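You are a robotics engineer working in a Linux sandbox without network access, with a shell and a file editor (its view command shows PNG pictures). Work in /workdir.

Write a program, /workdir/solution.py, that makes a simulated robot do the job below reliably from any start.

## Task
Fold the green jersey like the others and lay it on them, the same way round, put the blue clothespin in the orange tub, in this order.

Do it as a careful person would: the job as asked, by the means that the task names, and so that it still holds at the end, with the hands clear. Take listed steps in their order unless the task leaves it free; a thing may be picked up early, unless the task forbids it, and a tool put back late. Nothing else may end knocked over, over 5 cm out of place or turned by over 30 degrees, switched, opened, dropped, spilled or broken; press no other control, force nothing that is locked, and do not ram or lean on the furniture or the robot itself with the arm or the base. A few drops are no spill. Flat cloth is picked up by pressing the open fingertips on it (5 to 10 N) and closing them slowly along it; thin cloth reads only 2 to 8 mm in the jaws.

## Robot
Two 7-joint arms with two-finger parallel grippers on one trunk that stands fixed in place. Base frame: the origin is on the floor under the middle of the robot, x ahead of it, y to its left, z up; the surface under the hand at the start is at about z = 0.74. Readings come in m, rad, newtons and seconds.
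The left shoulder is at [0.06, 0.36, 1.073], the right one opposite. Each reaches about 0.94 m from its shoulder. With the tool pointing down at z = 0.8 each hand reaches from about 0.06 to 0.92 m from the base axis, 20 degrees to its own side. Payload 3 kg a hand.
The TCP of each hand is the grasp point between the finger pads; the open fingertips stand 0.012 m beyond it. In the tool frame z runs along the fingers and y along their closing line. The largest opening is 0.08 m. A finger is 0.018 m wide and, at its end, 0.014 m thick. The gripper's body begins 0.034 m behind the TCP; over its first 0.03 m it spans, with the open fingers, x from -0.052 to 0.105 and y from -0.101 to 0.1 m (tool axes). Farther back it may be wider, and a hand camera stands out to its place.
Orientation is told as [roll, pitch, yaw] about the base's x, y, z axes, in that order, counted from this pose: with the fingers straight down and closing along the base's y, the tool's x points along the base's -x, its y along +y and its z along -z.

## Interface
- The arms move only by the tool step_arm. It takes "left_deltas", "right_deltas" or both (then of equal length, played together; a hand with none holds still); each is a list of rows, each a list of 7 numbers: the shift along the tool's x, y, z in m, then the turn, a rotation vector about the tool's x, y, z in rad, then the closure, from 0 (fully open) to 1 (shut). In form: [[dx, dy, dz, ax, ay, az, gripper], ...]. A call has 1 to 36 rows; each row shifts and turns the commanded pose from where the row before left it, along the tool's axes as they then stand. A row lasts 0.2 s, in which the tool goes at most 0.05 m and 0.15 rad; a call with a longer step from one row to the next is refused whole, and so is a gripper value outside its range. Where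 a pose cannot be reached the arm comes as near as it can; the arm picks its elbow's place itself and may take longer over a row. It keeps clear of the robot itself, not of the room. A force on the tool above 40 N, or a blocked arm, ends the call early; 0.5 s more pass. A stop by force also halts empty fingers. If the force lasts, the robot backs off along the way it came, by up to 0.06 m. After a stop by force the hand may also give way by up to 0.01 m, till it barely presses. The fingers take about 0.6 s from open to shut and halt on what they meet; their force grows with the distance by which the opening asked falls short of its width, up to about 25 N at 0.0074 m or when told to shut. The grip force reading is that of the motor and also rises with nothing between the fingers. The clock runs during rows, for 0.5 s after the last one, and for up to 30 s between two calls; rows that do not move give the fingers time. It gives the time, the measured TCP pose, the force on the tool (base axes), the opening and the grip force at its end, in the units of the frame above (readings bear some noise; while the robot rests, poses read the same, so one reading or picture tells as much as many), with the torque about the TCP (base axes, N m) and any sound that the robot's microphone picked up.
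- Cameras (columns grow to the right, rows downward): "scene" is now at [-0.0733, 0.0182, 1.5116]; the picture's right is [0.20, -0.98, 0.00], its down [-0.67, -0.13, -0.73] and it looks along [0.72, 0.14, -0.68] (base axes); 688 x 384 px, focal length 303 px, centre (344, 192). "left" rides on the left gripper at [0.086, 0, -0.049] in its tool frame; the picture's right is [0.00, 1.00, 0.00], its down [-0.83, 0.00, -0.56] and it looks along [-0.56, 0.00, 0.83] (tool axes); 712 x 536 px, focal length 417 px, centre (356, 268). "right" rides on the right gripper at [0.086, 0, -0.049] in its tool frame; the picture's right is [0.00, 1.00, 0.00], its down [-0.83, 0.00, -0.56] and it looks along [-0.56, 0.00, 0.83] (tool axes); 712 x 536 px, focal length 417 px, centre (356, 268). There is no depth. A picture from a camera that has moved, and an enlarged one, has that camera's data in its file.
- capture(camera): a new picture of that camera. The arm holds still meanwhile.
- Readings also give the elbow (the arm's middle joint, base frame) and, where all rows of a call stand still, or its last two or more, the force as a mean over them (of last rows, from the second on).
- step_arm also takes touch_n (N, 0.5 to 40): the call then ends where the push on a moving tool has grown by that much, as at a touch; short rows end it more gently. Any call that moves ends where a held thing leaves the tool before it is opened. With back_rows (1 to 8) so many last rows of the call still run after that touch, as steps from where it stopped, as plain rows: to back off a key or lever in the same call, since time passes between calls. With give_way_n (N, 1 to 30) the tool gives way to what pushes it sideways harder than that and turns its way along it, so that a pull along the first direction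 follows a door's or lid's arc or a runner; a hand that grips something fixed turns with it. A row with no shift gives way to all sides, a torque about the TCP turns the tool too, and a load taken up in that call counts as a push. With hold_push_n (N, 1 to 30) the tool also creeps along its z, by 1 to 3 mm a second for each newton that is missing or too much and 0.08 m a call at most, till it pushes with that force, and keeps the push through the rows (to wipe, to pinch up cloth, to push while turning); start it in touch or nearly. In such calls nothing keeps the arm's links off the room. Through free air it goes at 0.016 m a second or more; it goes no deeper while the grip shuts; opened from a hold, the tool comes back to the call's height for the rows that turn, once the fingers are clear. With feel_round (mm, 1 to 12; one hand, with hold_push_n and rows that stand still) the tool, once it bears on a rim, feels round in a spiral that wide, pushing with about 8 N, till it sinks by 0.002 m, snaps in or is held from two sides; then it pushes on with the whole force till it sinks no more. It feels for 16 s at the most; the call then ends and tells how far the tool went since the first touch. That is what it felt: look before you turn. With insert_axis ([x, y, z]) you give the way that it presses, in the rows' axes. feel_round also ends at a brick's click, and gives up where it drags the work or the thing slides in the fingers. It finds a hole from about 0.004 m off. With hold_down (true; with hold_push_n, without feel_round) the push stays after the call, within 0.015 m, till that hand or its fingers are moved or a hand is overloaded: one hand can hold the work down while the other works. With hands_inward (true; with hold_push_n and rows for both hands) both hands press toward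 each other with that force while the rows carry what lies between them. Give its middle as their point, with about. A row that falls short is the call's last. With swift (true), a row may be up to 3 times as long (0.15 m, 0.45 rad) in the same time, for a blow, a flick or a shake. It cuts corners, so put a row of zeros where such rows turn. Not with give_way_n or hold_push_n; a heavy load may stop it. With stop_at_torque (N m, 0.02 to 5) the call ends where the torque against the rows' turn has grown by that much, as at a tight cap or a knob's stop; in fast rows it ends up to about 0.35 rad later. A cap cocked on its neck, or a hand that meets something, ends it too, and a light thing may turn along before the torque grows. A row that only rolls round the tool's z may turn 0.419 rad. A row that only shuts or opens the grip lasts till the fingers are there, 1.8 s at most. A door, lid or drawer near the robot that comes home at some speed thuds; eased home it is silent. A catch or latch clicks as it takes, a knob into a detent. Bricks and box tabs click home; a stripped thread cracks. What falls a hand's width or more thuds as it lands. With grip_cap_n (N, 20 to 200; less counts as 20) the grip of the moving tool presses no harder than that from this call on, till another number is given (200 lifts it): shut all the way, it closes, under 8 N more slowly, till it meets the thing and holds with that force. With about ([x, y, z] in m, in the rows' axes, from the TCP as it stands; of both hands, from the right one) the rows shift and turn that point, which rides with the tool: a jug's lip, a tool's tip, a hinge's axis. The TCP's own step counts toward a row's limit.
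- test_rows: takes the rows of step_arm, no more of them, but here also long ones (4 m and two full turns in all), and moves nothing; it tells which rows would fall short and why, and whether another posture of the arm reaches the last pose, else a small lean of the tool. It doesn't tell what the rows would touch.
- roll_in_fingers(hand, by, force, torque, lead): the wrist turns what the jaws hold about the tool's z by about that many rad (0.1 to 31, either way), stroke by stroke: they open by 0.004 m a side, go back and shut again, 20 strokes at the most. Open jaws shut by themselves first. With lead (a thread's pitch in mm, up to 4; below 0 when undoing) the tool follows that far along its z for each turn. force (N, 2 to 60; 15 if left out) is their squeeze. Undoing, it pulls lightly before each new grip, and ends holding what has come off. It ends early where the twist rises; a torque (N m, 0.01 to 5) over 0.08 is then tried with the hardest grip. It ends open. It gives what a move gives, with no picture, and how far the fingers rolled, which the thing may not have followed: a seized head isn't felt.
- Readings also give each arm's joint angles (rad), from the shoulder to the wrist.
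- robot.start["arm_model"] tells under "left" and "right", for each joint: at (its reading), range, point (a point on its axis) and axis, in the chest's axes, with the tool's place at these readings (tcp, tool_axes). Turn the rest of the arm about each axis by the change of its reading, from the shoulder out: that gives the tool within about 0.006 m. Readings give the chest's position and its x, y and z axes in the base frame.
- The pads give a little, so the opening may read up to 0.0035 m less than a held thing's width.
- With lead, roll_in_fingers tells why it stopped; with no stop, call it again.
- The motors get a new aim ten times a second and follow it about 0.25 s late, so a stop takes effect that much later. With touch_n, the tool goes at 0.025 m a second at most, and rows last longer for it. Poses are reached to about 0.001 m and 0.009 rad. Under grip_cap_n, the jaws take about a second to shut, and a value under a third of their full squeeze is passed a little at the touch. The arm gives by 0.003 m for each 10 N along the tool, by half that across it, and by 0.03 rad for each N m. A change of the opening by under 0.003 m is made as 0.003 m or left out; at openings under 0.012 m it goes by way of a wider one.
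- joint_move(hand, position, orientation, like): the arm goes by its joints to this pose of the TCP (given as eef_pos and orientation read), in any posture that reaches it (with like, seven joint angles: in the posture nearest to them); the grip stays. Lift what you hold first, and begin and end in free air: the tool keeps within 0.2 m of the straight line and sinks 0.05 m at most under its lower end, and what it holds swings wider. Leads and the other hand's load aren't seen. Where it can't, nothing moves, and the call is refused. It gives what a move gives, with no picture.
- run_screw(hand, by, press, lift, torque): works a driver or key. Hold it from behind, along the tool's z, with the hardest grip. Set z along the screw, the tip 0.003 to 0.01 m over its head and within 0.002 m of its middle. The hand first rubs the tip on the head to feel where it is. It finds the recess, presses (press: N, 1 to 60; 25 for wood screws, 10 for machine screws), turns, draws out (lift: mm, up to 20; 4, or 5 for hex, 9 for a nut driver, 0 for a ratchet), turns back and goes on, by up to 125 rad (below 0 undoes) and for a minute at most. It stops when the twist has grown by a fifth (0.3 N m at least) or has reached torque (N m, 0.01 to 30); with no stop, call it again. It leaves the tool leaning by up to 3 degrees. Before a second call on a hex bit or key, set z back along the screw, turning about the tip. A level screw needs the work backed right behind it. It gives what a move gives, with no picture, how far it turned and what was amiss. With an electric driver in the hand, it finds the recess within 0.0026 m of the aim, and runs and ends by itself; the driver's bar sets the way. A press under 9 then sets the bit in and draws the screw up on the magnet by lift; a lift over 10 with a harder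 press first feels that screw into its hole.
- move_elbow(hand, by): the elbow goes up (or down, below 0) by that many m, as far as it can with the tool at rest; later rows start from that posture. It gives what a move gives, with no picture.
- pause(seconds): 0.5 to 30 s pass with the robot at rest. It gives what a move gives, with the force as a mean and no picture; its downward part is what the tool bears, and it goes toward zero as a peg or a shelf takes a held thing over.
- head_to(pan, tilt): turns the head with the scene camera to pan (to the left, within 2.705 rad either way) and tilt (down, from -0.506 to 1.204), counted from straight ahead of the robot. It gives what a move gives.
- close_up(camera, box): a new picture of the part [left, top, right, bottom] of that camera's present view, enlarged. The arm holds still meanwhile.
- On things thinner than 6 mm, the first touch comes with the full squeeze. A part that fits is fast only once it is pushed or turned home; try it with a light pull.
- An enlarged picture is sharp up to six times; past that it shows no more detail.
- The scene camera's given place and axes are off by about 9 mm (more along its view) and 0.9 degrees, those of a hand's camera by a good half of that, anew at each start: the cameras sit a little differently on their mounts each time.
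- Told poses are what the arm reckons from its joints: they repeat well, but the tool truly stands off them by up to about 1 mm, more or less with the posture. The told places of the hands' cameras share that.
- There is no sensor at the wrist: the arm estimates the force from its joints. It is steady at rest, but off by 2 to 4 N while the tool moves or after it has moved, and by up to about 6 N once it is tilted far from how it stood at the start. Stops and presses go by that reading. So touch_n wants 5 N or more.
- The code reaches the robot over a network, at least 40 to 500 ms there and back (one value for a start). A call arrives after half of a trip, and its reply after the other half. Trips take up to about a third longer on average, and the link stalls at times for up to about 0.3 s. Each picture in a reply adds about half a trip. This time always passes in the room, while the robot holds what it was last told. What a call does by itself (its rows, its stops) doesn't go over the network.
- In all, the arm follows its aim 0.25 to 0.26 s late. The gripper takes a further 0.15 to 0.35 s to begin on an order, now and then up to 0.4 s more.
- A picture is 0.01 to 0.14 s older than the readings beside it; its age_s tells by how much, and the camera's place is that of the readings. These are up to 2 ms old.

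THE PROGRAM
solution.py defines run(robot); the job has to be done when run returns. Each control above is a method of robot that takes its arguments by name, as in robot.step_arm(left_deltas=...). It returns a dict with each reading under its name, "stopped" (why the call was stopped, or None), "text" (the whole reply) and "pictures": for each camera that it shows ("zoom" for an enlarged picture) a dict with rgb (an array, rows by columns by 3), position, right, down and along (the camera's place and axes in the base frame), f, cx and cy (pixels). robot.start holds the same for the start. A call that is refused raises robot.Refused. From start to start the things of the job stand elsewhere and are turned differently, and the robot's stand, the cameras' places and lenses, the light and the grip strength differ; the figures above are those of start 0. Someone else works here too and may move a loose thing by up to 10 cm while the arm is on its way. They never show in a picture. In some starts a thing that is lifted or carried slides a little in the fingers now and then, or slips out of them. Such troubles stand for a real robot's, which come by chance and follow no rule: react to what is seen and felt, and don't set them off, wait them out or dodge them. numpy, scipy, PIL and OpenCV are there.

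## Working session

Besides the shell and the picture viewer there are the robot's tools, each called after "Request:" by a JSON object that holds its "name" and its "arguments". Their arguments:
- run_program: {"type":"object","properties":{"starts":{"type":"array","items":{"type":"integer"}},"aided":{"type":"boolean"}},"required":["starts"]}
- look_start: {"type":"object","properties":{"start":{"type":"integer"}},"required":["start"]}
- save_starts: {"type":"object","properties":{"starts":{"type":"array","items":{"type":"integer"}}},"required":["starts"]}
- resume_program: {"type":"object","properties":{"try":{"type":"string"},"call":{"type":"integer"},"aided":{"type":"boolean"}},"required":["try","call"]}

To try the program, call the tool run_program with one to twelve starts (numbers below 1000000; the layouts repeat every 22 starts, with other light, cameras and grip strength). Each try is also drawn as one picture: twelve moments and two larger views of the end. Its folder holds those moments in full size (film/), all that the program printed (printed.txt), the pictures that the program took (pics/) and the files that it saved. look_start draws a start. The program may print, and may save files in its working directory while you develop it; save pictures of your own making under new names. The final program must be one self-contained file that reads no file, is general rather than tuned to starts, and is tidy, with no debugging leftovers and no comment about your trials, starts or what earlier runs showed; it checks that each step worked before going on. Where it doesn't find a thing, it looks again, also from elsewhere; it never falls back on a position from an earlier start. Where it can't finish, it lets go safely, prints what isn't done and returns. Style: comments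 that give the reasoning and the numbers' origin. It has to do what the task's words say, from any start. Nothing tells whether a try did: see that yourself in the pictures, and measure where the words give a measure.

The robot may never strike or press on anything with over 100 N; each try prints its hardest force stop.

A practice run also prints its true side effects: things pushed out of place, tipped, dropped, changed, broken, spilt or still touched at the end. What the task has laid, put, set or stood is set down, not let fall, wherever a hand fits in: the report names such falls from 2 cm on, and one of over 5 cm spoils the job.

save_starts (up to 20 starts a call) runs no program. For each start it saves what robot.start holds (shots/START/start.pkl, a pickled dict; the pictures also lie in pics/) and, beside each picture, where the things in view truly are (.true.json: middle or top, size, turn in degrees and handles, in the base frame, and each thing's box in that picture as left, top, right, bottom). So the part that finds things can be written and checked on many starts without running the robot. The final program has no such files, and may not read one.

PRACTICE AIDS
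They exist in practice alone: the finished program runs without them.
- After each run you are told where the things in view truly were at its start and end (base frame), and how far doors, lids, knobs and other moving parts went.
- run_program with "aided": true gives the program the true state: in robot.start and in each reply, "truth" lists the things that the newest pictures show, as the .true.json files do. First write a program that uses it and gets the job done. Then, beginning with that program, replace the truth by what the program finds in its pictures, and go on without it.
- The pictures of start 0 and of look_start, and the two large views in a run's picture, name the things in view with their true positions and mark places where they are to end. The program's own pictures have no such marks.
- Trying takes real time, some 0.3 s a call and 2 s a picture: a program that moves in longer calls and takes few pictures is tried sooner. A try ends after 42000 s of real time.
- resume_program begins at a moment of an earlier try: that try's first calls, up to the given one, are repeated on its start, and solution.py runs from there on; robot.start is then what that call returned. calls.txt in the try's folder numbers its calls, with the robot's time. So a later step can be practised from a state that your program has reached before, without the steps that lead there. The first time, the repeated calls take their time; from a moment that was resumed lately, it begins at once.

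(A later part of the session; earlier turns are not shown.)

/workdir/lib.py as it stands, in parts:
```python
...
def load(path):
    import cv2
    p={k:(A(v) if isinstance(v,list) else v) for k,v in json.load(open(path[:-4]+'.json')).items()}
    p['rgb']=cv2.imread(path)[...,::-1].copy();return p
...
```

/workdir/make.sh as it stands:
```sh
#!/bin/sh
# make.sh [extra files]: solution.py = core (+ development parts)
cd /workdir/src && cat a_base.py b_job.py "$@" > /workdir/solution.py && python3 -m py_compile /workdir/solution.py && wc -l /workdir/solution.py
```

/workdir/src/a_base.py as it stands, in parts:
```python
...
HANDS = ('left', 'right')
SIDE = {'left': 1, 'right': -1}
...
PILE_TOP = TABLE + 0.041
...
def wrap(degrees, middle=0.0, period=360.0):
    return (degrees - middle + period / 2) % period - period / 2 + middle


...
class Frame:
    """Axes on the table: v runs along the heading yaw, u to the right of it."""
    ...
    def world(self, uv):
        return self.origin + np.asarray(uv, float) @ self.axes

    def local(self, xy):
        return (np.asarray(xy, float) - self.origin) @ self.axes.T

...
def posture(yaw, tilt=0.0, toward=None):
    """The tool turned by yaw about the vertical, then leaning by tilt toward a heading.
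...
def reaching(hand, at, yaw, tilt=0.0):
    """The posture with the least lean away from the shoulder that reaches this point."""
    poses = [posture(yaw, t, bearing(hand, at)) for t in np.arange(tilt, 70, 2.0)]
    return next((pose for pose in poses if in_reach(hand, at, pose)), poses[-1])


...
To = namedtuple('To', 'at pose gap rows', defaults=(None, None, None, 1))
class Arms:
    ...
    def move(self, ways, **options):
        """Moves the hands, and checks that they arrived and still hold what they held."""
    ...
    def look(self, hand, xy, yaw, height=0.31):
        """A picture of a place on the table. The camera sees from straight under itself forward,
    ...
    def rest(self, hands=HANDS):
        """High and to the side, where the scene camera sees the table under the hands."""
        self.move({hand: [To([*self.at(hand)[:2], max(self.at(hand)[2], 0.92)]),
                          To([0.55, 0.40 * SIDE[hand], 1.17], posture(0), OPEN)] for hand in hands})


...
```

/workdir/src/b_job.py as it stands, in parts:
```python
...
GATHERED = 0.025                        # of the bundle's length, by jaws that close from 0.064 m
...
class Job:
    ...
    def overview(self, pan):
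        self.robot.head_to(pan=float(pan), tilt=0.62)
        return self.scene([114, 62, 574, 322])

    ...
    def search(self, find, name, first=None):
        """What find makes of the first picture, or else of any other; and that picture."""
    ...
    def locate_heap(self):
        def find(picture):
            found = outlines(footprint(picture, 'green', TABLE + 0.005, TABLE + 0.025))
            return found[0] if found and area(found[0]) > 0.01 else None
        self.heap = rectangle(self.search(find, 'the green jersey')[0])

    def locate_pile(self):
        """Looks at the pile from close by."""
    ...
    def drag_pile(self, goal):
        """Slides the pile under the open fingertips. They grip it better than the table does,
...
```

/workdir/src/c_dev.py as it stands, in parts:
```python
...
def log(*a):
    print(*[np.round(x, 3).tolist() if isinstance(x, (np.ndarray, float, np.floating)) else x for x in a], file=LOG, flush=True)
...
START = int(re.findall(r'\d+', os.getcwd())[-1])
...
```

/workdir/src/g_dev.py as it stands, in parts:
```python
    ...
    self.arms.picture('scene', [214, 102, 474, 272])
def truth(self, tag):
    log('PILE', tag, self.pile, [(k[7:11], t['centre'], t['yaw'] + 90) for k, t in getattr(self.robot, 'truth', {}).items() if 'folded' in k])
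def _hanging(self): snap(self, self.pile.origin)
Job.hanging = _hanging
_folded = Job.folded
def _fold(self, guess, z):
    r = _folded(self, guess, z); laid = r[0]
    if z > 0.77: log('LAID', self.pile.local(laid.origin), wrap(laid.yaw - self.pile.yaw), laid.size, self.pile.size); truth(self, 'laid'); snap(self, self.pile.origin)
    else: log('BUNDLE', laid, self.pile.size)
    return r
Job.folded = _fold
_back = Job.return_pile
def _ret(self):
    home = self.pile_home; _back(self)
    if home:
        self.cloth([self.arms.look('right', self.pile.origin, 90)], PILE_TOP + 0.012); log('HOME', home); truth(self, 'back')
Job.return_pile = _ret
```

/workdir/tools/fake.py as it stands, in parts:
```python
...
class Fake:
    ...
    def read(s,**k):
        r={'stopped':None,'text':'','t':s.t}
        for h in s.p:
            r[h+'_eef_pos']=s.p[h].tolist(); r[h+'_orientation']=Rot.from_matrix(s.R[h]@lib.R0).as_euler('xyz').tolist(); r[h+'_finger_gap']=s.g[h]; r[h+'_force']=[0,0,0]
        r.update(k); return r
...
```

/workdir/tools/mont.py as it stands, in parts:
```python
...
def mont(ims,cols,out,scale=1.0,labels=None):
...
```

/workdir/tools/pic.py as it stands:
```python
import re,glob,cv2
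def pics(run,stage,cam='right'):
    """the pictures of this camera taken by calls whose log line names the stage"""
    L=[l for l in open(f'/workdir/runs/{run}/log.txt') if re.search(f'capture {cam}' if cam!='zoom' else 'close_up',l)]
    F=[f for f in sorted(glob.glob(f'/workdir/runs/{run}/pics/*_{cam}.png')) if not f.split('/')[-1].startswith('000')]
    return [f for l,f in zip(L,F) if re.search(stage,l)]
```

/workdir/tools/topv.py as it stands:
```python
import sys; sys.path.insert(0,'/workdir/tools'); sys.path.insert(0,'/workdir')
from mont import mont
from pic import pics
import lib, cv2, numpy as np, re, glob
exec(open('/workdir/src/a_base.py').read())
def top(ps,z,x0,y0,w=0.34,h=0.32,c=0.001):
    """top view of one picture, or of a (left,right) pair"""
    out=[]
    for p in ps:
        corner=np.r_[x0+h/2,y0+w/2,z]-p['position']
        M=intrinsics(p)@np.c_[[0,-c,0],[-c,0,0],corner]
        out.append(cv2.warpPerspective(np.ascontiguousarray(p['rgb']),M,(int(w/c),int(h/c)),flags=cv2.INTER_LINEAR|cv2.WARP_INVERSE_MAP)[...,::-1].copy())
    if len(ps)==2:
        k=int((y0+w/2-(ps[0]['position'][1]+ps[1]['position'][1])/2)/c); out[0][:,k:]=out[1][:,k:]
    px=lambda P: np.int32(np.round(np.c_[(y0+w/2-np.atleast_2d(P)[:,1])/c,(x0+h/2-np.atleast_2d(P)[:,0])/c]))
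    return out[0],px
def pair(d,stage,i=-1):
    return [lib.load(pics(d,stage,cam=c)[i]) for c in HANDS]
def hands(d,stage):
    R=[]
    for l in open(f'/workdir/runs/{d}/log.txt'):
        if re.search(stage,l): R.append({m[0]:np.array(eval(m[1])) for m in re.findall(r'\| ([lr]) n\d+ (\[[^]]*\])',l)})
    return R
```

View /workdir/view/a.png

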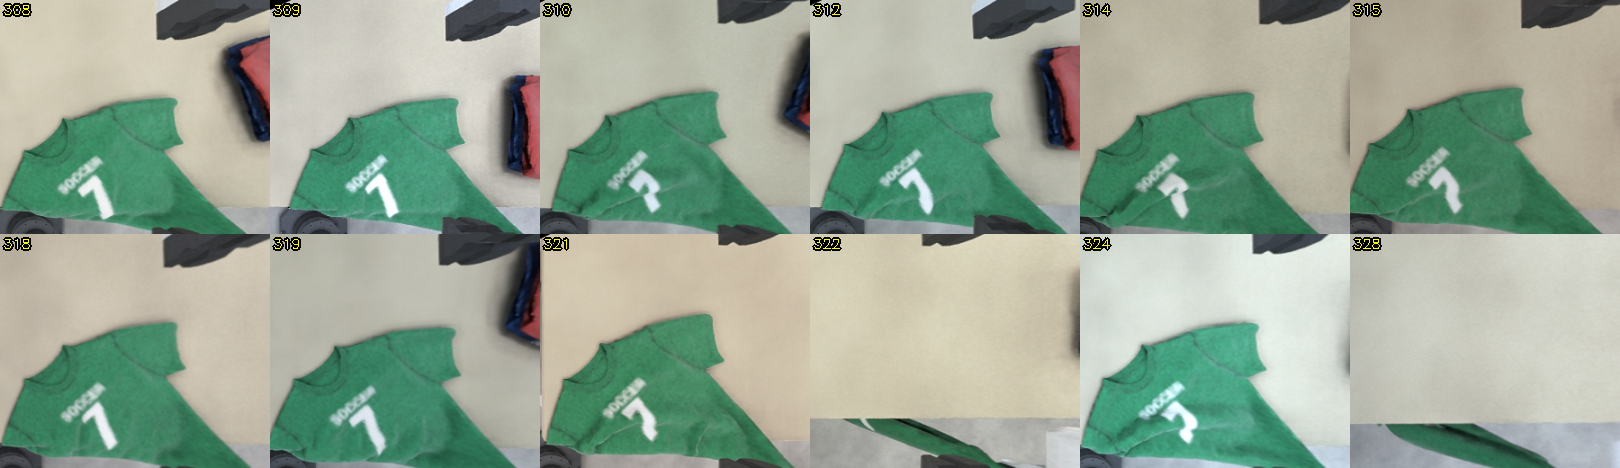

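View /workdir/view/b.png

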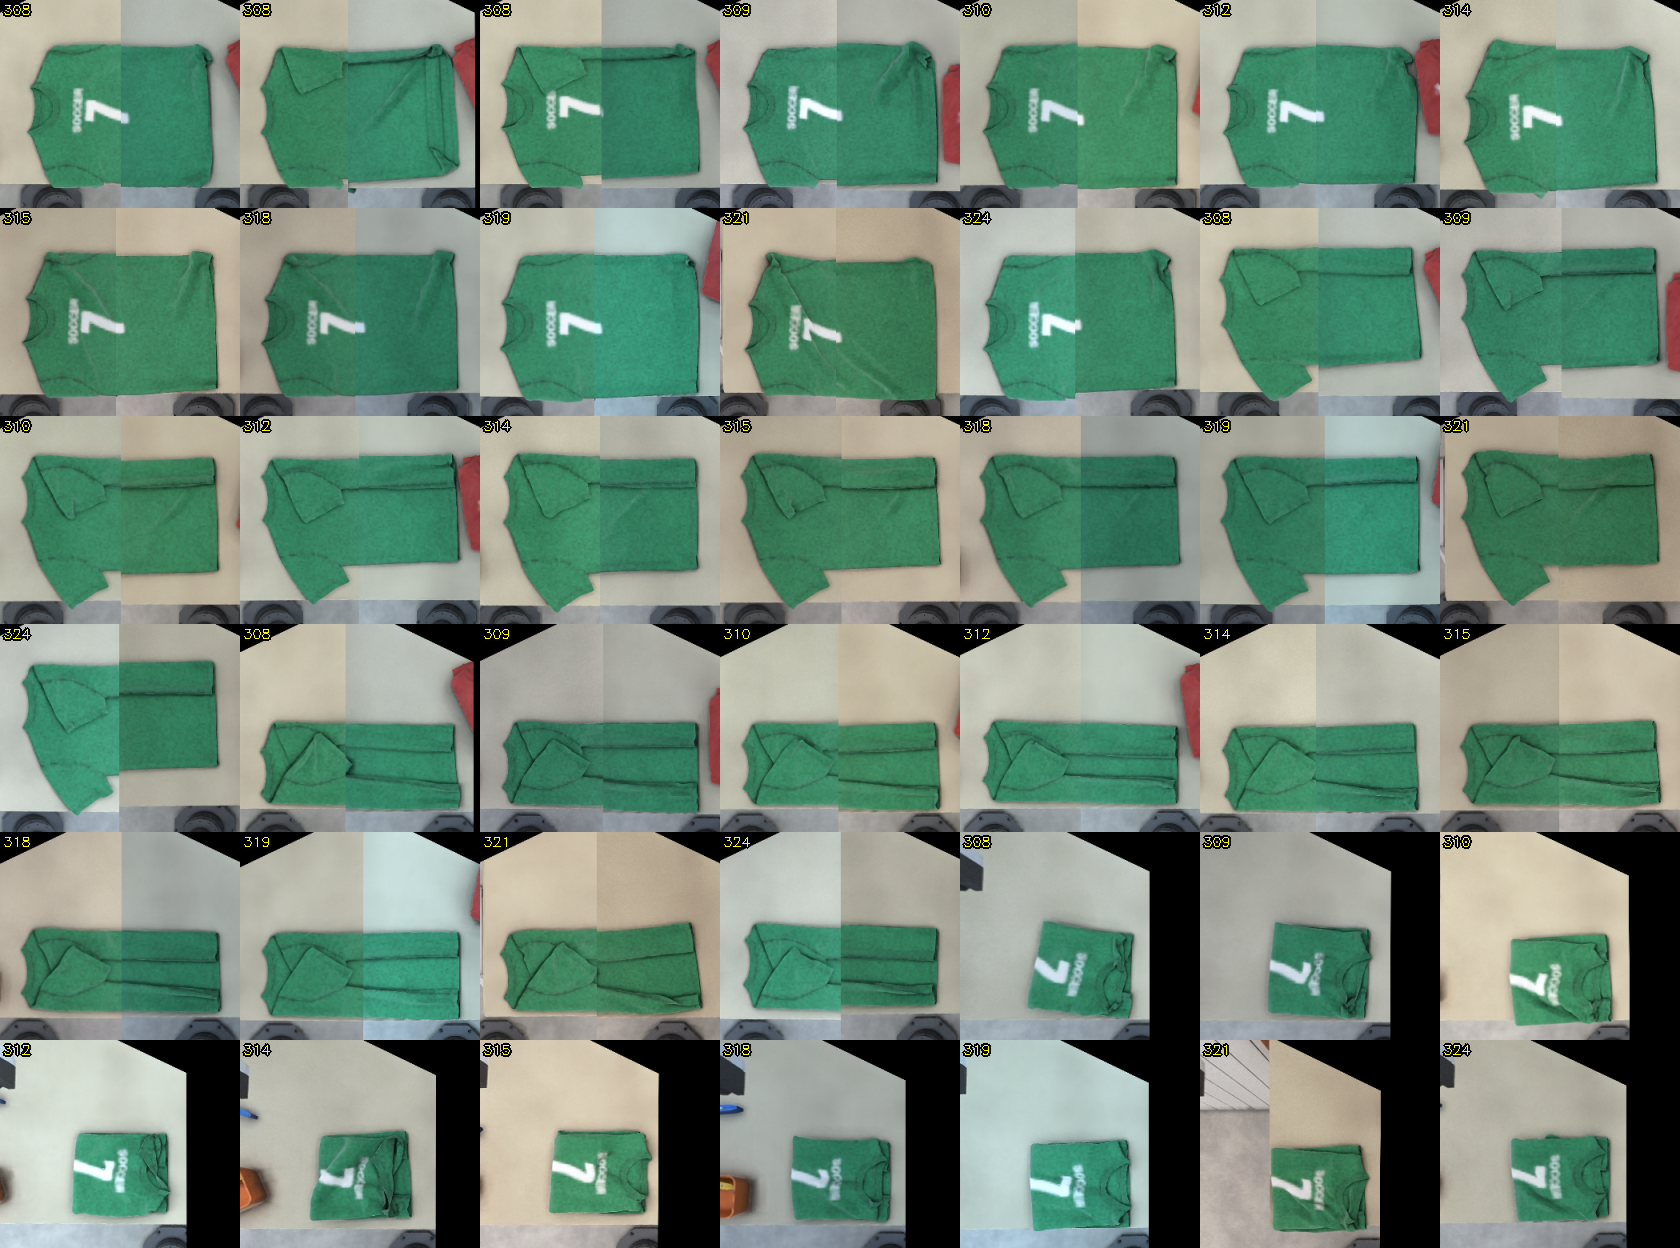

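```bash
cd /workdir; cat > /tmp/v1.py <<'E'
exec(open('/workdir/tools/topv.py').read())
ims=[];lab=[]
for s in (308,309,310,312,314,315,318,319,321,324):
    d=f'019_start{s}'
    L=open(f'/workdir/runs/{d}/log.txt').read()
    m=re.search(r'BUNDLE F\(([-\d.]+),([-\d.]+)',L); xq,yq=float(m[1]),float(m[2])
    f=pics(d,'folded/look')
    im,px=top([lib.load(f[0])],0.755,xq,yq,0.32,0.32)
    H=hands(d,'fold_in_half/through')[-1]
    for h in H: cv2.circle(im,tuple(map(int,px(H[h][:2])[0])),4,(0,0,255),-1)
    ims.append(im); lab.append(f'{s} bundle')
for s in (308,309,310,312,314,315,318,319,321,324):
    d=f'019_start{s}'
    H=hands(d,'take_shoulders/pinch')[-1]
    c=(H['l']+H['r'])/2
    im,px=top(pair(d,'strip/from_above'),0.748,c[0],c[1]-0.08,0.32,0.32)
    for h in H: cv2.circle(im,tuple(map(int,px(H[h][:2])[0])),4,(0,0,255),-1)
    ims.append(im); lab.append(f'{s}')
mont(ims,5,'/workdir/view/a.png',1,lab)
E
python3 /tmp/v1.py; for s in 308 309 310 312 314 315 318 319 321 324; do echo $s; grep "take_shoulders/pinch\|fold_in_half/through\|   hem_under\|fold_in_half/release" runs/019_start$s/log.txt | sed 's/q\[[^]]*\]//g; s/real [0-9]* t [0-9.]*//' | cut -c1-190; done
```

```text
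308
#90 take_shoulders/pinch    | l n12 [0.7183, 0.3005, 0.7562] F[1.9, -0.2, 10.5] gap 0.0063  | r n12 [0.5539, 0.3251, 0.7594] F[1.1, 1.2, 7.2] gap 0.0036 
#91 fold_in_half/through    | l n19 [0.7097, 0.0964, 0.9036] F[3.1, -0.4, -0.1] gap 0.005  | r n19 [0.5453, 0.1201, 0.9057] F[-1.2, 0.6, -1.4] gap 0.002 
   hem_under_hands [0.008, 0.12]
#93 fold_in_half/through    | l n10 [0.7135, 0.0095, 0.7759] F[2.9, 0.2, 1.0] gap 0.005  | r n10 [0.5498, 0.0321, 0.7752] F[-1.8, 1.5, -0.4] gap 0.002 
#94 fold_in_half/release    | l n5 [0.7116, -0.0254, 0.8349] F[2.4, -0.1, -0.4] gap 0.03  | r n5 [0.5487, -0.0032, 0.8348] F[-1.0, 1.2, -1.4] gap 0.03 
309
#78 take_shoulders/pinch    | l n12 [0.7227, 0.3252, 0.7561] F[-1.7, -2.4, 9.2] gap 0.0053  | r n12 [0.5521, 0.3371, 0.7595] F[2.3, 0.1, 7.7] gap 0.0034 
#79 fold_in_half/through    | l n19 [0.7128, 0.1261, 0.9034] F[-0.4, -0.7, 0.1] gap 0.0023  | r n19 [0.543, 0.1382, 0.9049] F[-0.1, -0.9, -1.5] gap 0.0032 
   hem_under_hands [0.009, 0.103]
#81 fold_in_half/through    | l n10 [0.7161, 0.0261, 0.7753] F[-1.0, -0.7, 0.9] gap 0.0023  | r n10 [0.5462, 0.0358, 0.7757] F[-1.4, 0.7, 0.4] gap 0.0032 
#82 fold_in_half/release    | l n5 [0.7148, -0.0087, 0.8352] F[0.7, 1.3, 1.8] gap 0.0304  | r n5 [0.5444, 0.001, 0.8355] F[-1.4, 0.2, -0.3] gap 0.0303 
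310
#80 take_shoulders/pinch    | l n12 [0.7157, 0.1991, 0.7563] F[-1.5, -2.7, 6.7] gap 0.0068  | r n12 [0.551, 0.2025, 0.7586] F[2.0, 0.3, 5.4] gap 0.0046 
#81 fold_in_half/through    | l n21 [0.7093, 0.0485, 0.9045] F[-2.1, -1.3, 0.8] gap 0.002  | r n21 [0.5454, 0.0503, 0.9048] F[1.2, 2.0, -4.2] gap 0.0039 
   hem_under_hands [-0.007, 0.152]
#83 fold_in_half/through    | l n10 [0.7006, -0.0522, 0.7756] F[-0.8, -1.6, 1.7] gap 0.0021  | r n10 [0.5363, -0.0507, 0.7749] F[1.1, 0.5, -1.5] gap 0.0039 
#84 fold_in_half/release    | l n5 [0.6996, -0.0877, 0.8352] F[-0.4, -0.9, 0.2] gap 0.0302  | r n5 [0.5351, -0.0858, 0.8354] F[0.2, 1.9, -3.3] gap 0.0299 
312
#78 take_shoulders/pinch    | l n12 [0.7185, 0.209, 0.7558] F[0.5, -0.2, 7.6] gap 0.0024  | r n12 [0.5588, 0.2107, 0.7588] F[0.1, -0.1, 9.0] gap 0.0053 
#80 take_shoulders/pinch    | l n8 [0.717, 0.2045, 0.7559] F[-1.2, -1.7, 9.3] gap 0.0079 
#81 fold_in_half/through    | l n20 [0.7131, 0.047, 0.9048] F[-0.5, 0.5, -1.5] gap 0.0067  | r n20 [0.5541, 0.0528, 0.9043] F[-1.2, 3.1, -0.5] gap 0.0026 
   hem_under_hands [0.014, 0.17]
#83 fold_in_half/through    | l n10 [0.7247, -0.0264, 0.7762] F[0.0, -0.6, -0.9] gap 0.007  | r n10 [0.5682, -0.0212, 0.776] F[-0.5, 2.4, 0.8] gap 0.0026 
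#84 fold_in_half/release    | l n5 [0.7243, -0.061, 0.8337] F[0.2, 0.3, -0.8] gap 0.03  | r n5 [0.568, -0.057, 0.8348] F[-0.6, 1.6, 0.2] gap 0.0298 
314
#78 take_shoulders/pinch    | l n12 [0.7026, 0.1609, 0.7559] F[-0.4, -1.8, 10.4] gap 0.002  | r n12 [0.5352, 0.1634, 0.7588] F[0.8, -0.8, 9.3] gap 0.0036 
#80 take_shoulders/pinch    | l n8 [0.7021, 0.156, 0.756] F[0.1, -1.4, 9.4] gap 0.0031 
#81 fold_in_half/through    | l n22 [0.7012, 0.0462, 0.9046] F[1.2, -0.7, 0.2] gap 0.0029  | r n22 [0.5362, 0.0527, 0.9043] F[0.9, 1.1, 1.0] gap 0.0036 
   hem_under_hands [0.024, 0.192]
#83 fold_in_half/through    | l n10 [0.725, -0.0439, 0.7755] F[0.8, 0.3, 0.5] gap 0.0029  | r n10 [0.5592, -0.0399, 0.775] F[-1.9, -0.1, -0.6] gap 0.0036 
#84 fold_in_half/release    | l n5 [0.7254, -0.0783, 0.835] F[-0.2, -0.1, -0.8] gap 0.0299  | r n5 [0.5602, -0.0752, 0.8352] F[1.5, 0.4, 0.2] gap 0.0304 
315
#87 take_shoulders/pinch    | l n12 [0.7124, 0.2043, 0.7569] F[-0.8, -0.8, 5.7] gap 0.0024  | r n12 [0.5508, 0.2049, 0.7591] F[0.3, 0.0, 6.7] gap 0.0043 
#89 take_shoulders/pinch    | l n8 [0.7097, 0.1993, 0.7568] F[-0.7, -0.8, 7.2] gap 0.0076 
#90 fold_in_half/through    | l n21 [0.7123, 0.0466, 0.9086] F[-0.4, 0.4, 0.9] gap 0.0046  | r n21 [0.5518, 0.0524, 0.9075] F[1.5, 0.5, 0.5] gap 0.0027 
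   hem_under_hands [0.021, 0.178]
#92 fold_in_half/through    | l n10 [0.7314, -0.0289, 0.7786] F[-0.6, 0.0, 2.8] gap 0.0046  | r n10 [0.5715, -0.023, 0.7777] F[0.6, 1.7, 1.5] gap 0.0027 
#93 fold_in_half/release    | l n5 [0.7336, -0.0662, 0.842] F[0.3, 0.2, 0.5] gap 0.0297  | r n5 [0.5714, -0.0556, 0.8398] F[0.2, -0.2, 0.6] gap 0.0297 
318
#78 take_shoulders/pinch    | l n12 [0.7211, 0.1743, 0.7566] F[-1.0, -0.7, 8.2] gap 0.0032  | r n12 [0.5564, 0.178, 0.7588] F[-1.2, -1.5, 11.0] gap 0.0046 
#79 fold_in_half/through    | l n22 [0.7202, 0.0476, 0.9043] F[0.2, -0.3, 0.2] gap 0.002  | r n22 [0.5553, 0.0512, 0.9058] F[-2.1, 0.9, -1.6] gap 0.0039 
   hem_under_hands [-0.002, 0.2]
#81 fold_in_half/through    | l n10 [0.7137, -0.0367, 0.7754] F[-0.8, 0.1, 0.1] gap 0.002  | r n10 [0.5484, -0.035, 0.7753] F[-2.3, 1.5, 2.5] gap 0.0042 
#82 fold_in_half/release    | l n5 [0.7133, -0.0709, 0.8353] F[-0.7, -0.8, 0.0] gap 0.03  | r n5 [0.5485, -0.0699, 0.835] F[-3.6, 1.2, 0.3] gap 0.0302 
319
#78 take_shoulders/pinch    | l n12 [0.7099, 0.2429, 0.7564] F[1.4, 0.0, 9.2] gap 0.0027  | r n12 [0.542, 0.2465, 0.7589] F[-0.8, -1.6, 11.5] gap 0.0037 
#79 fold_in_half/through    | l n19 [0.7083, 0.0488, 0.9045] F[0.7, -0.5, 0.7] gap 0.0025  | r n19 [0.5403, 0.0503, 0.9045] F[-0.6, -1.2, 1.4] gap 0.0033 
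   hem_under_hands [0.004, 0.12]
#81 fold_in_half/through    | l n10 [0.7099, -0.0482, 0.7758] F[0.9, -0.8, 0.4] gap 0.0026  | r n10 [0.5415, -0.0456, 0.7753] F[-0.4, -0.6, 3.4] gap 0.0034 
#82 fold_in_half/release    | l n5 [0.7098, -0.0831, 0.8347] F[2.0, -0.4, -0.3] gap 0.0296  | r n5 [0.5412, -0.0814, 0.835] F[0.0, -0.5, 1.9] gap 0.0304 
321
#122 take_shoulders/pinch    | l n12 [0.7157, 0.1003, 0.7561] F[-0.6, -0.1, 9.8] gap 0.0055  | r n12 [0.5559, 0.1015, 0.7586] F[-0.2, -2.5, 8.0] gap 0.0015 
#124 take_shoulders/pinch    | r n8 [0.5579, 0.0983, 0.7586] F[0.0, -1.7, 8.7] gap 0.0033 
#125 fold_in_half/through    | l n25 [0.7162, 0.0508, 0.905] F[-2.6, 0.9, 2.0] gap 0.0029  | r n25 [0.5581, 0.0487, 0.9052] F[-0.1, 0.2, -0.9] gap 0.0031 
   hem_under_hands [-0.026, 0.29]
#127 fold_in_half/through    | l n10 [0.6868, -0.0157, 0.7749] F[-0.9, 0.7, 4.3] gap 0.0029  | r n10 [0.5291, -0.0203, 0.7755] F[-0.3, -0.9, 3.0] gap 0.0031 
#128 fold_in_half/release    | l n5 [0.6876, -0.0509, 0.8343] F[0.9, 0.3, 2.1] gap 0.0299  | r n5 [0.5293, -0.0564, 0.8346] F[0.6, -0.2, 0.5] gap 0.0301 
324
#80 take_shoulders/pinch    | l n12 [0.7322, 0.2038, 0.7563] F[-1.3, -1.4, 8.2] gap 0.0039  | r n12 [0.5598, 0.2028, 0.7588] F[1.8, 0.6, 5.2] gap 0.0044 
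#81 fold_in_half/through    | l n20 [0.7339, 0.0523, 0.904] F[-0.6, 0.9, -0.7] gap 0.0026  | r n20 [0.5615, 0.0489, 0.9063] F[0.0, 1.1, -2.5] gap 0.0044 
   hem_under_hands [-0.017, 0.164]
#83 fold_in_half/through    | l n10 [0.7119, -0.031, 0.7762] F[-0.2, 0.6, -1.3] gap 0.0026  | r n10 [0.5409, -0.0311, 0.7753] F[-0.6, 1.0, 0.0] gap 0.0044 
#84 fold_in_half/release    | l n5 [0.7129, -0.0656, 0.8352] F[-0.3, 0.4, -1.9] gap 0.0296  | r n5 [0.5419, -0.0668, 0.8342] F[0.6, 1.4, -1.6] gap 0.0304 Traceback (most recent call last):
  File "/tmp/v1.py", line 15, in <module>
    c=(H['l']+H['r'])/2
              ~^^^^^
KeyError: 'r'
```

View /workdir/view/a.png

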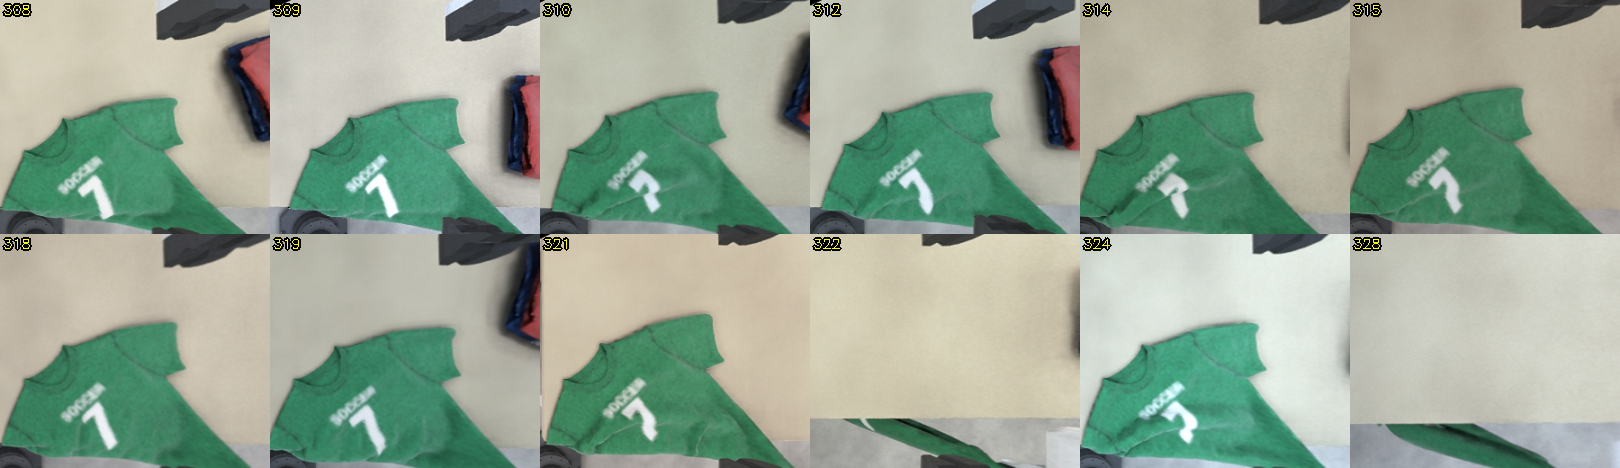

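```bash
cd /workdir; sed -i "s#H=hands(d,'take_shoulders/pinch')\[-1\]#H=hands(d,'take_shoulders/pinch')[0]#" /tmp/v1.py; python3 /tmp/v1.py
```

```text
(no output)
```

View /workdir/view/a.png

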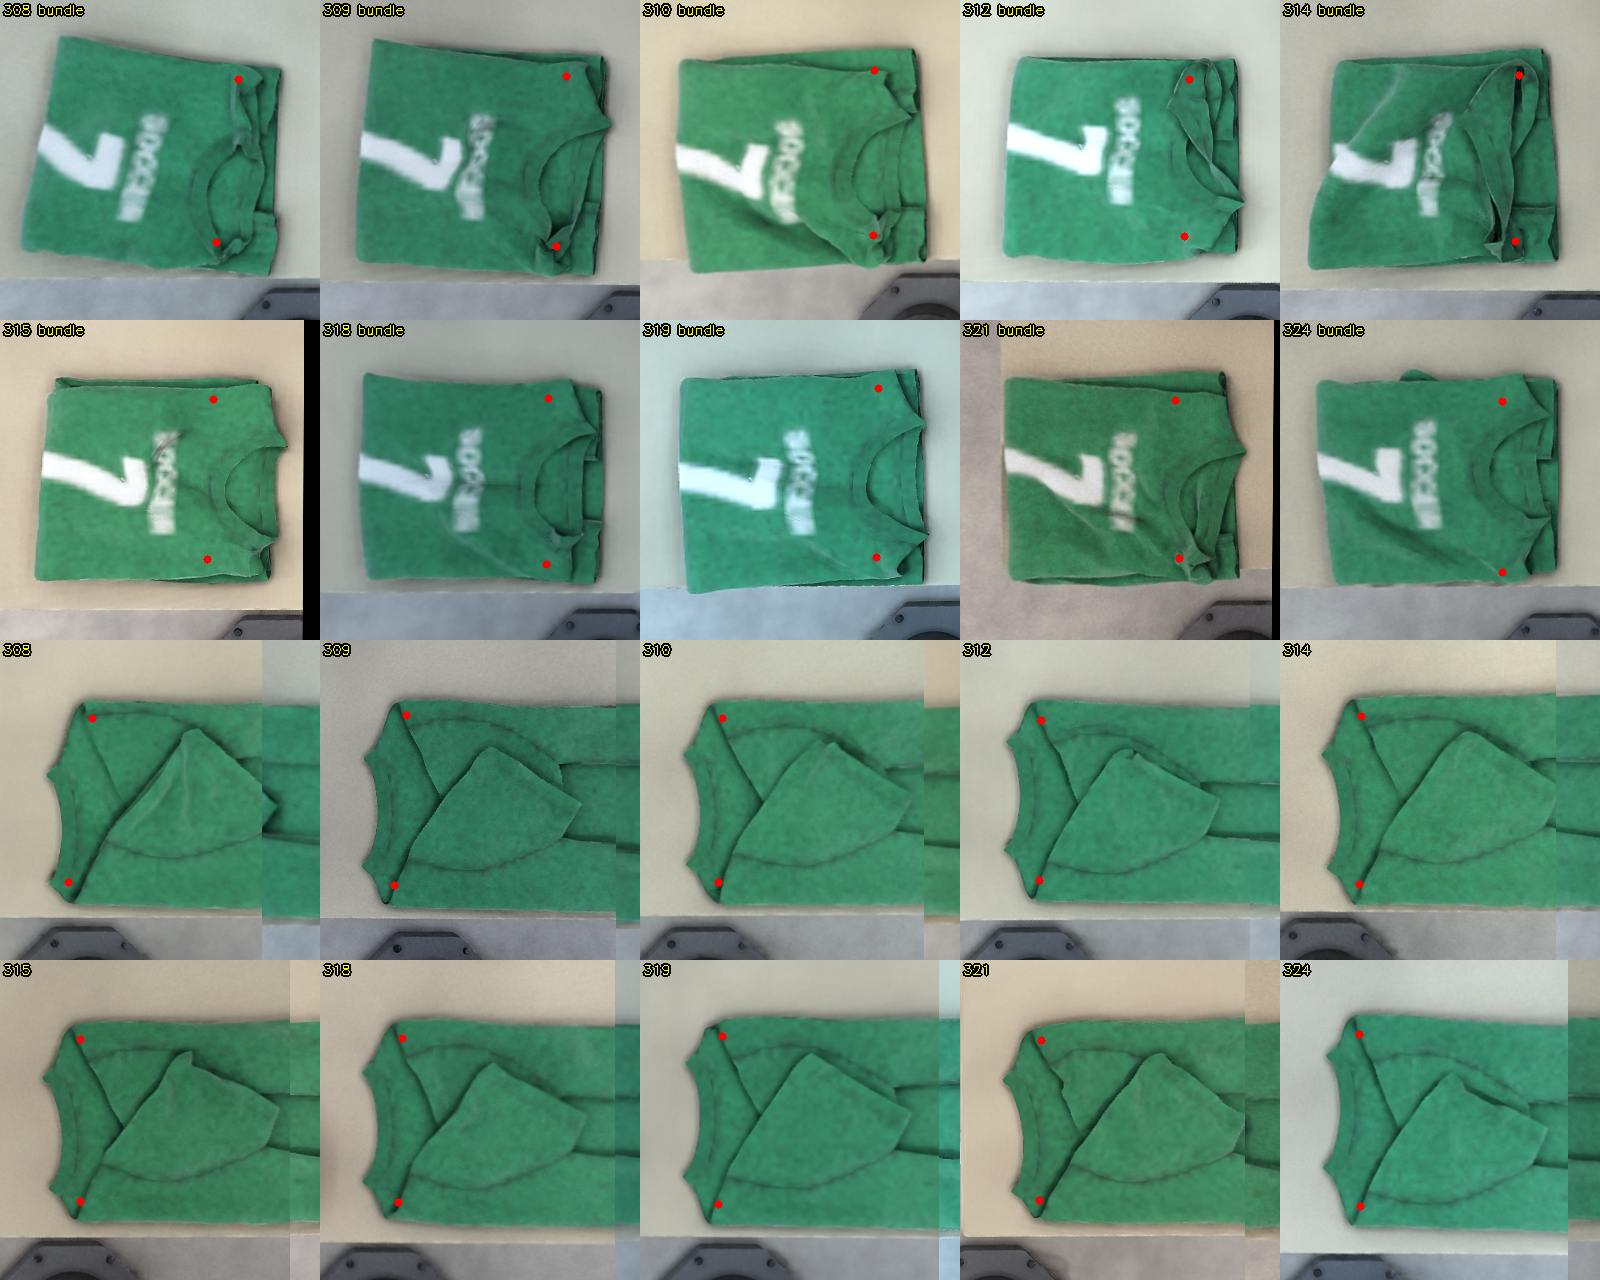

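```bash
cd /workdir; python3 - <<'E'
import re
out=[]
for s in (308,309,310,312,314,315,318,319,321,324):
    L=open(f'runs/019_start{s}/log.txt').read().split('\n')
    l=[x for x in L if 'take_bundle/pinch' in x][0]
    P=re.findall(r'\| ([lr]) n\d+ (\[[^]]*\]) F\[[^]]*\] gap [\d.]+ q(\[[^]]*\])',l)
    b=re.search(r'BUNDLE F\(([-\d.]+),([-\d.]+) ([-\d.]+) ([\d.]+)x([\d.]+)','\n'.join(L))
    out.append(([float(x) for x in b.groups()],[eval(p[1]) for p in P],[eval(p[2]) for p in P]))
    for x in L:
        if 'lay_on_pile/through' in x and '!!' in x: print(s,x[x.index('| l'):][:520])
open('src/h_probe.py','w').write('\nCASES = '+repr(out)+'''
def truth(self, tag):
    T = self.robot.truth
    red, blue = [Frame(T[f'folded {c} soccer jersey']['centre'][:2], T[f'folded {c} soccer jersey']['yaw'] + 90) for c in ('red', 'blue')]
    log('PILE', tag, 'red', red, 'rel', self.pile.local(red.origin), round(wrap(red.yaw - self.pile.yaw)), 'blue', red.local(blue.origin), wrap(blue.yaw - red.yaw))
def look2(self, tag):
    self.arms.look('right', self.pile.origin, 90); truth(self, tag)
def lay_ways(bundle, holds, pile, variant, squeeze):
    held = np.mean([v for _, v in holds.values()]); hang = bundle.size[1] / 2 + held - GATHERED
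    top = PILE_TOP + hang + 0.035; turn = wrap(pile.yaw - bundle.yaw)
    back, early = (0.10, 0) if variant < 2 else (0.03, 0.25)
    def frame(xy, part): return Frame(xy, bundle.yaw + part * turn)
    start, end = bundle.world((0, held - back)), pile.world((0, -bundle.size[1] / 2))
    path = [(frame(bundle.world((0, held - 0.6 * back)), 0), held, 0.91, 0), (frame(start, early), held, top, early)]
    for part in (0.33, 0.67, 1):
        p = early + part * (1 - early); path.append((frame(start + part * (end - start), p), held, top, p))
    path += [(pile, GATHERED + b, PILE_TOP + h, 1) for b, h in [(hang - 0.025, hang - 0.015), (0.09, 0.115), (0.0, 0.03)]]
    ways = {hand: [] for hand in HANDS}
    for f, b, z, part in path:
        for hand in HANDS:
            xy = f.world(holds[hand] - [-SIDE[hand] * squeeze / 2, b])
            pose = posture(f.yaw + 90, 30 if variant or part == 0 else 15)
            if hand == 'left': pose = reaching(hand, [*xy + 0.05 * f.axes[1], z], f.yaw - 90, 24 * part * (variant > 0))
            ways[hand].append(To([*xy, z], pose))
    return ways
def probe(robot):
    job = Job(robot); job.locate_heap()
    job.pan = np.arctan2(job.heap.origin[1], job.heap.origin[0] + 0.07)
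    job.pile = job.search(find_pile, 'the pile', job.overview(job.pan))[0]; job.locate_pile(); truth(job, 'start')
    home = job.pile; away = Frame((home.origin[0] - 0.12, home.origin[1] - 0.09), home.yaw + 40)
    for push in (8, 16, 24, 4):
        for goal in (away, home):
            PUSH[0] = push; job.drag_pile(goal); look2(job, f'N{push}'); job.locate_pile()
    job.arms.rest()
    b, at, q = CASES[START % 10]
    bundle = Frame(b[:2], b[2], np.array(b[3:]))
    holds = {hand: bundle.local(p[:2]) for hand, p in zip(HANDS, at)}
    poses = {'left': posture(bundle.yaw - 90), 'right': posture(bundle.yaw + 90, 30)}
    job.arms.move({'left': [To([*at[0][:2], 0.98], poses['left'], 0.01)], 'right': [To([at[1][0], at[1][1] - 0.25, 0.93], posture(0), 0.01)]})
    job.arms.move({'right': [To([at[1][0] - 0.01, at[1][1] - 0.1, 0.89], poses['right']), To([*at[1][:2], 0.87])]})
    job.arms.move({'left': [To([*at[0][:2], 0.87])]})
    for hand, p, like in zip(HANDS, at, q):
        try:
            job.arms.readings = robot.joint_move(hand=hand, position=[*p[:2], 0.87], orientation=job.arms.readings[hand + '_orientation'], like=like)
        except Exception as e: log('refused', str(e)[:200])
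        log(hand, np.round(job.arms.readings[hand + '_joint angles'], 1), like)
    for variant in (0, 1, 2):
        for squeeze in (0, 0.015, 0.03):
            rows = job.arms.rows(lay_ways(bundle, holds, Frame((0.617, -0.29), 23), variant, squeeze))[0]
            r = robot.test_rows(**{h + '_deltas': rows[h][:36] for h in HANDS})
            log('TEST', variant, squeeze, len(rows['left']), r['text'][:260].replace('\\n', ' / '))
PUSH = [8]
_move = Arms.move
def _mv(self, ways, **o):
    if 'hold_push_n' in o: o['hold_push_n'] = PUSH[0]
    return _move(self, ways, **o)
Arms.move = _mv
_run = probe
''')
E
./make.sh c_dev.py h_probe.py
```

```text
308 | l n28 [0.4874, -0.2314, 0.9989] F[2.6, -1.1, -0.5] gap 0.0106 q[0.7, 0.7, 0.3, 1.3, -0.2, 1.2, -0.3] | r n28 [0.5411, -0.3819, 1.0019] F[-0.1, 1.2, -2.0] gap 0.0092 q[1.4, -0.7, -1.5, 2.3, -0.5, 1.1, -1.6] !! None ['left hand out of reach, approached as far as the arm can: row 27 (row 27: the arm would meet the other arm; short by 0.015 m and 0.052 rad)']
309 | l n18 [0.5388, -0.2108, 0.9211] F[0.0, -1.0, 0.0] gap 0.0081 q[0.7, 0.8, 0.3, 1.3, -0.2, 1.1, -0.3] | r n18 [0.6087, -0.3672, 0.9171] F[-0.3, -0.4, -0.3] gap 0.0074 q[0.7, 0.4, -0.8, 2.1, 0.6, 1.0, -2.4] !! None ['left hand out of reach, approached as far as the arm can: row 9 (row 9: the arm would meet the other arm; short by 0.013 m and 0.0 rad)']
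312 | l n27 [0.7132, 0.0391, 0.9954] F[-0.7, -0.1, -1.6] gap 0.0079 q[-0.0, 0.8, 0.7, 1.3, -0.5, 1.2, -2.3] | r n27 [0.5665, 0.0461, 0.9952] F[-0.3, 0.4, 0.6] gap 0.0084 q[1.6, 0.4, -0.9, 2.1, -0.1, 0.4, 0.8] !! None ['right hand out of reach, approached as far as the arm can: row 12 (row 12: the arm would meet the other arm; short by 0.025 m and 0.105 rad)']
318 | l n27 [0.4838, -0.2651, 1.0051] F[1.4, 0.1, -1.9] gap 0.0069 q[0.7, 0.8, 0.4, 1.1, -0.3, 1.3, -0.1] | r n27 [0.5389, -0.4097, 1.0072] F[-1.4, 2.2, -1.6] gap 0.0073 q[1.3, -0.2, -1.4, 2.3, -0.0, 1.1, -2.1] !! None ['left hand out of reach, approached as far as the arm can: row 27 (row 27: the arm would meet the other arm; short by 0.015 m and 0.07 rad)', 'stops so far: 1, the hardest at 40 N']
318 | l n18 [0.4752, -0.2751, 0.9881] F[0.5, -0.8, -1.1] gap 0.0069 q[0.7, 0.8, 0.4, 1.1, -0.3, 1.3, -0.0] | r n18 [0.5377, -0.4134, 0.9836] F[-2.7, 2.8, -1.1] gap 0.0073 q[1.4, -0.2, -1.5, 2.3, 0.0, 1.0, -2.2] !! None ['left hand out of reach, approached as far as the arm can: row 3 (row 3: the arm would meet the other arm; short by 0.006 m and 0.017 rad)', 'stops so far: 1, the hardest at 40 N']
321 | l n27 [0.4896, -0.2468, 0.9903] F[1.7, -1.6, 2.7] gap 0.0075 q[0.9, 0.7, 0.1, 1.2, -0.1, 1.2, -0.3] | r n27 [0.5512, -0.4048, 0.9946] F[1.1, 1.4, -0.6] gap 0.0077 q[0.9, 0.0, -1.1, 2.2, 0.3, 1.1, -2.3] !! None ['left hand out of reach, approached as far as the arm can: row 27 (row 27: the arm would meet the other arm; short by 0.022 m and 0.087 rad)']
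1416 /workdir/solution.py
```

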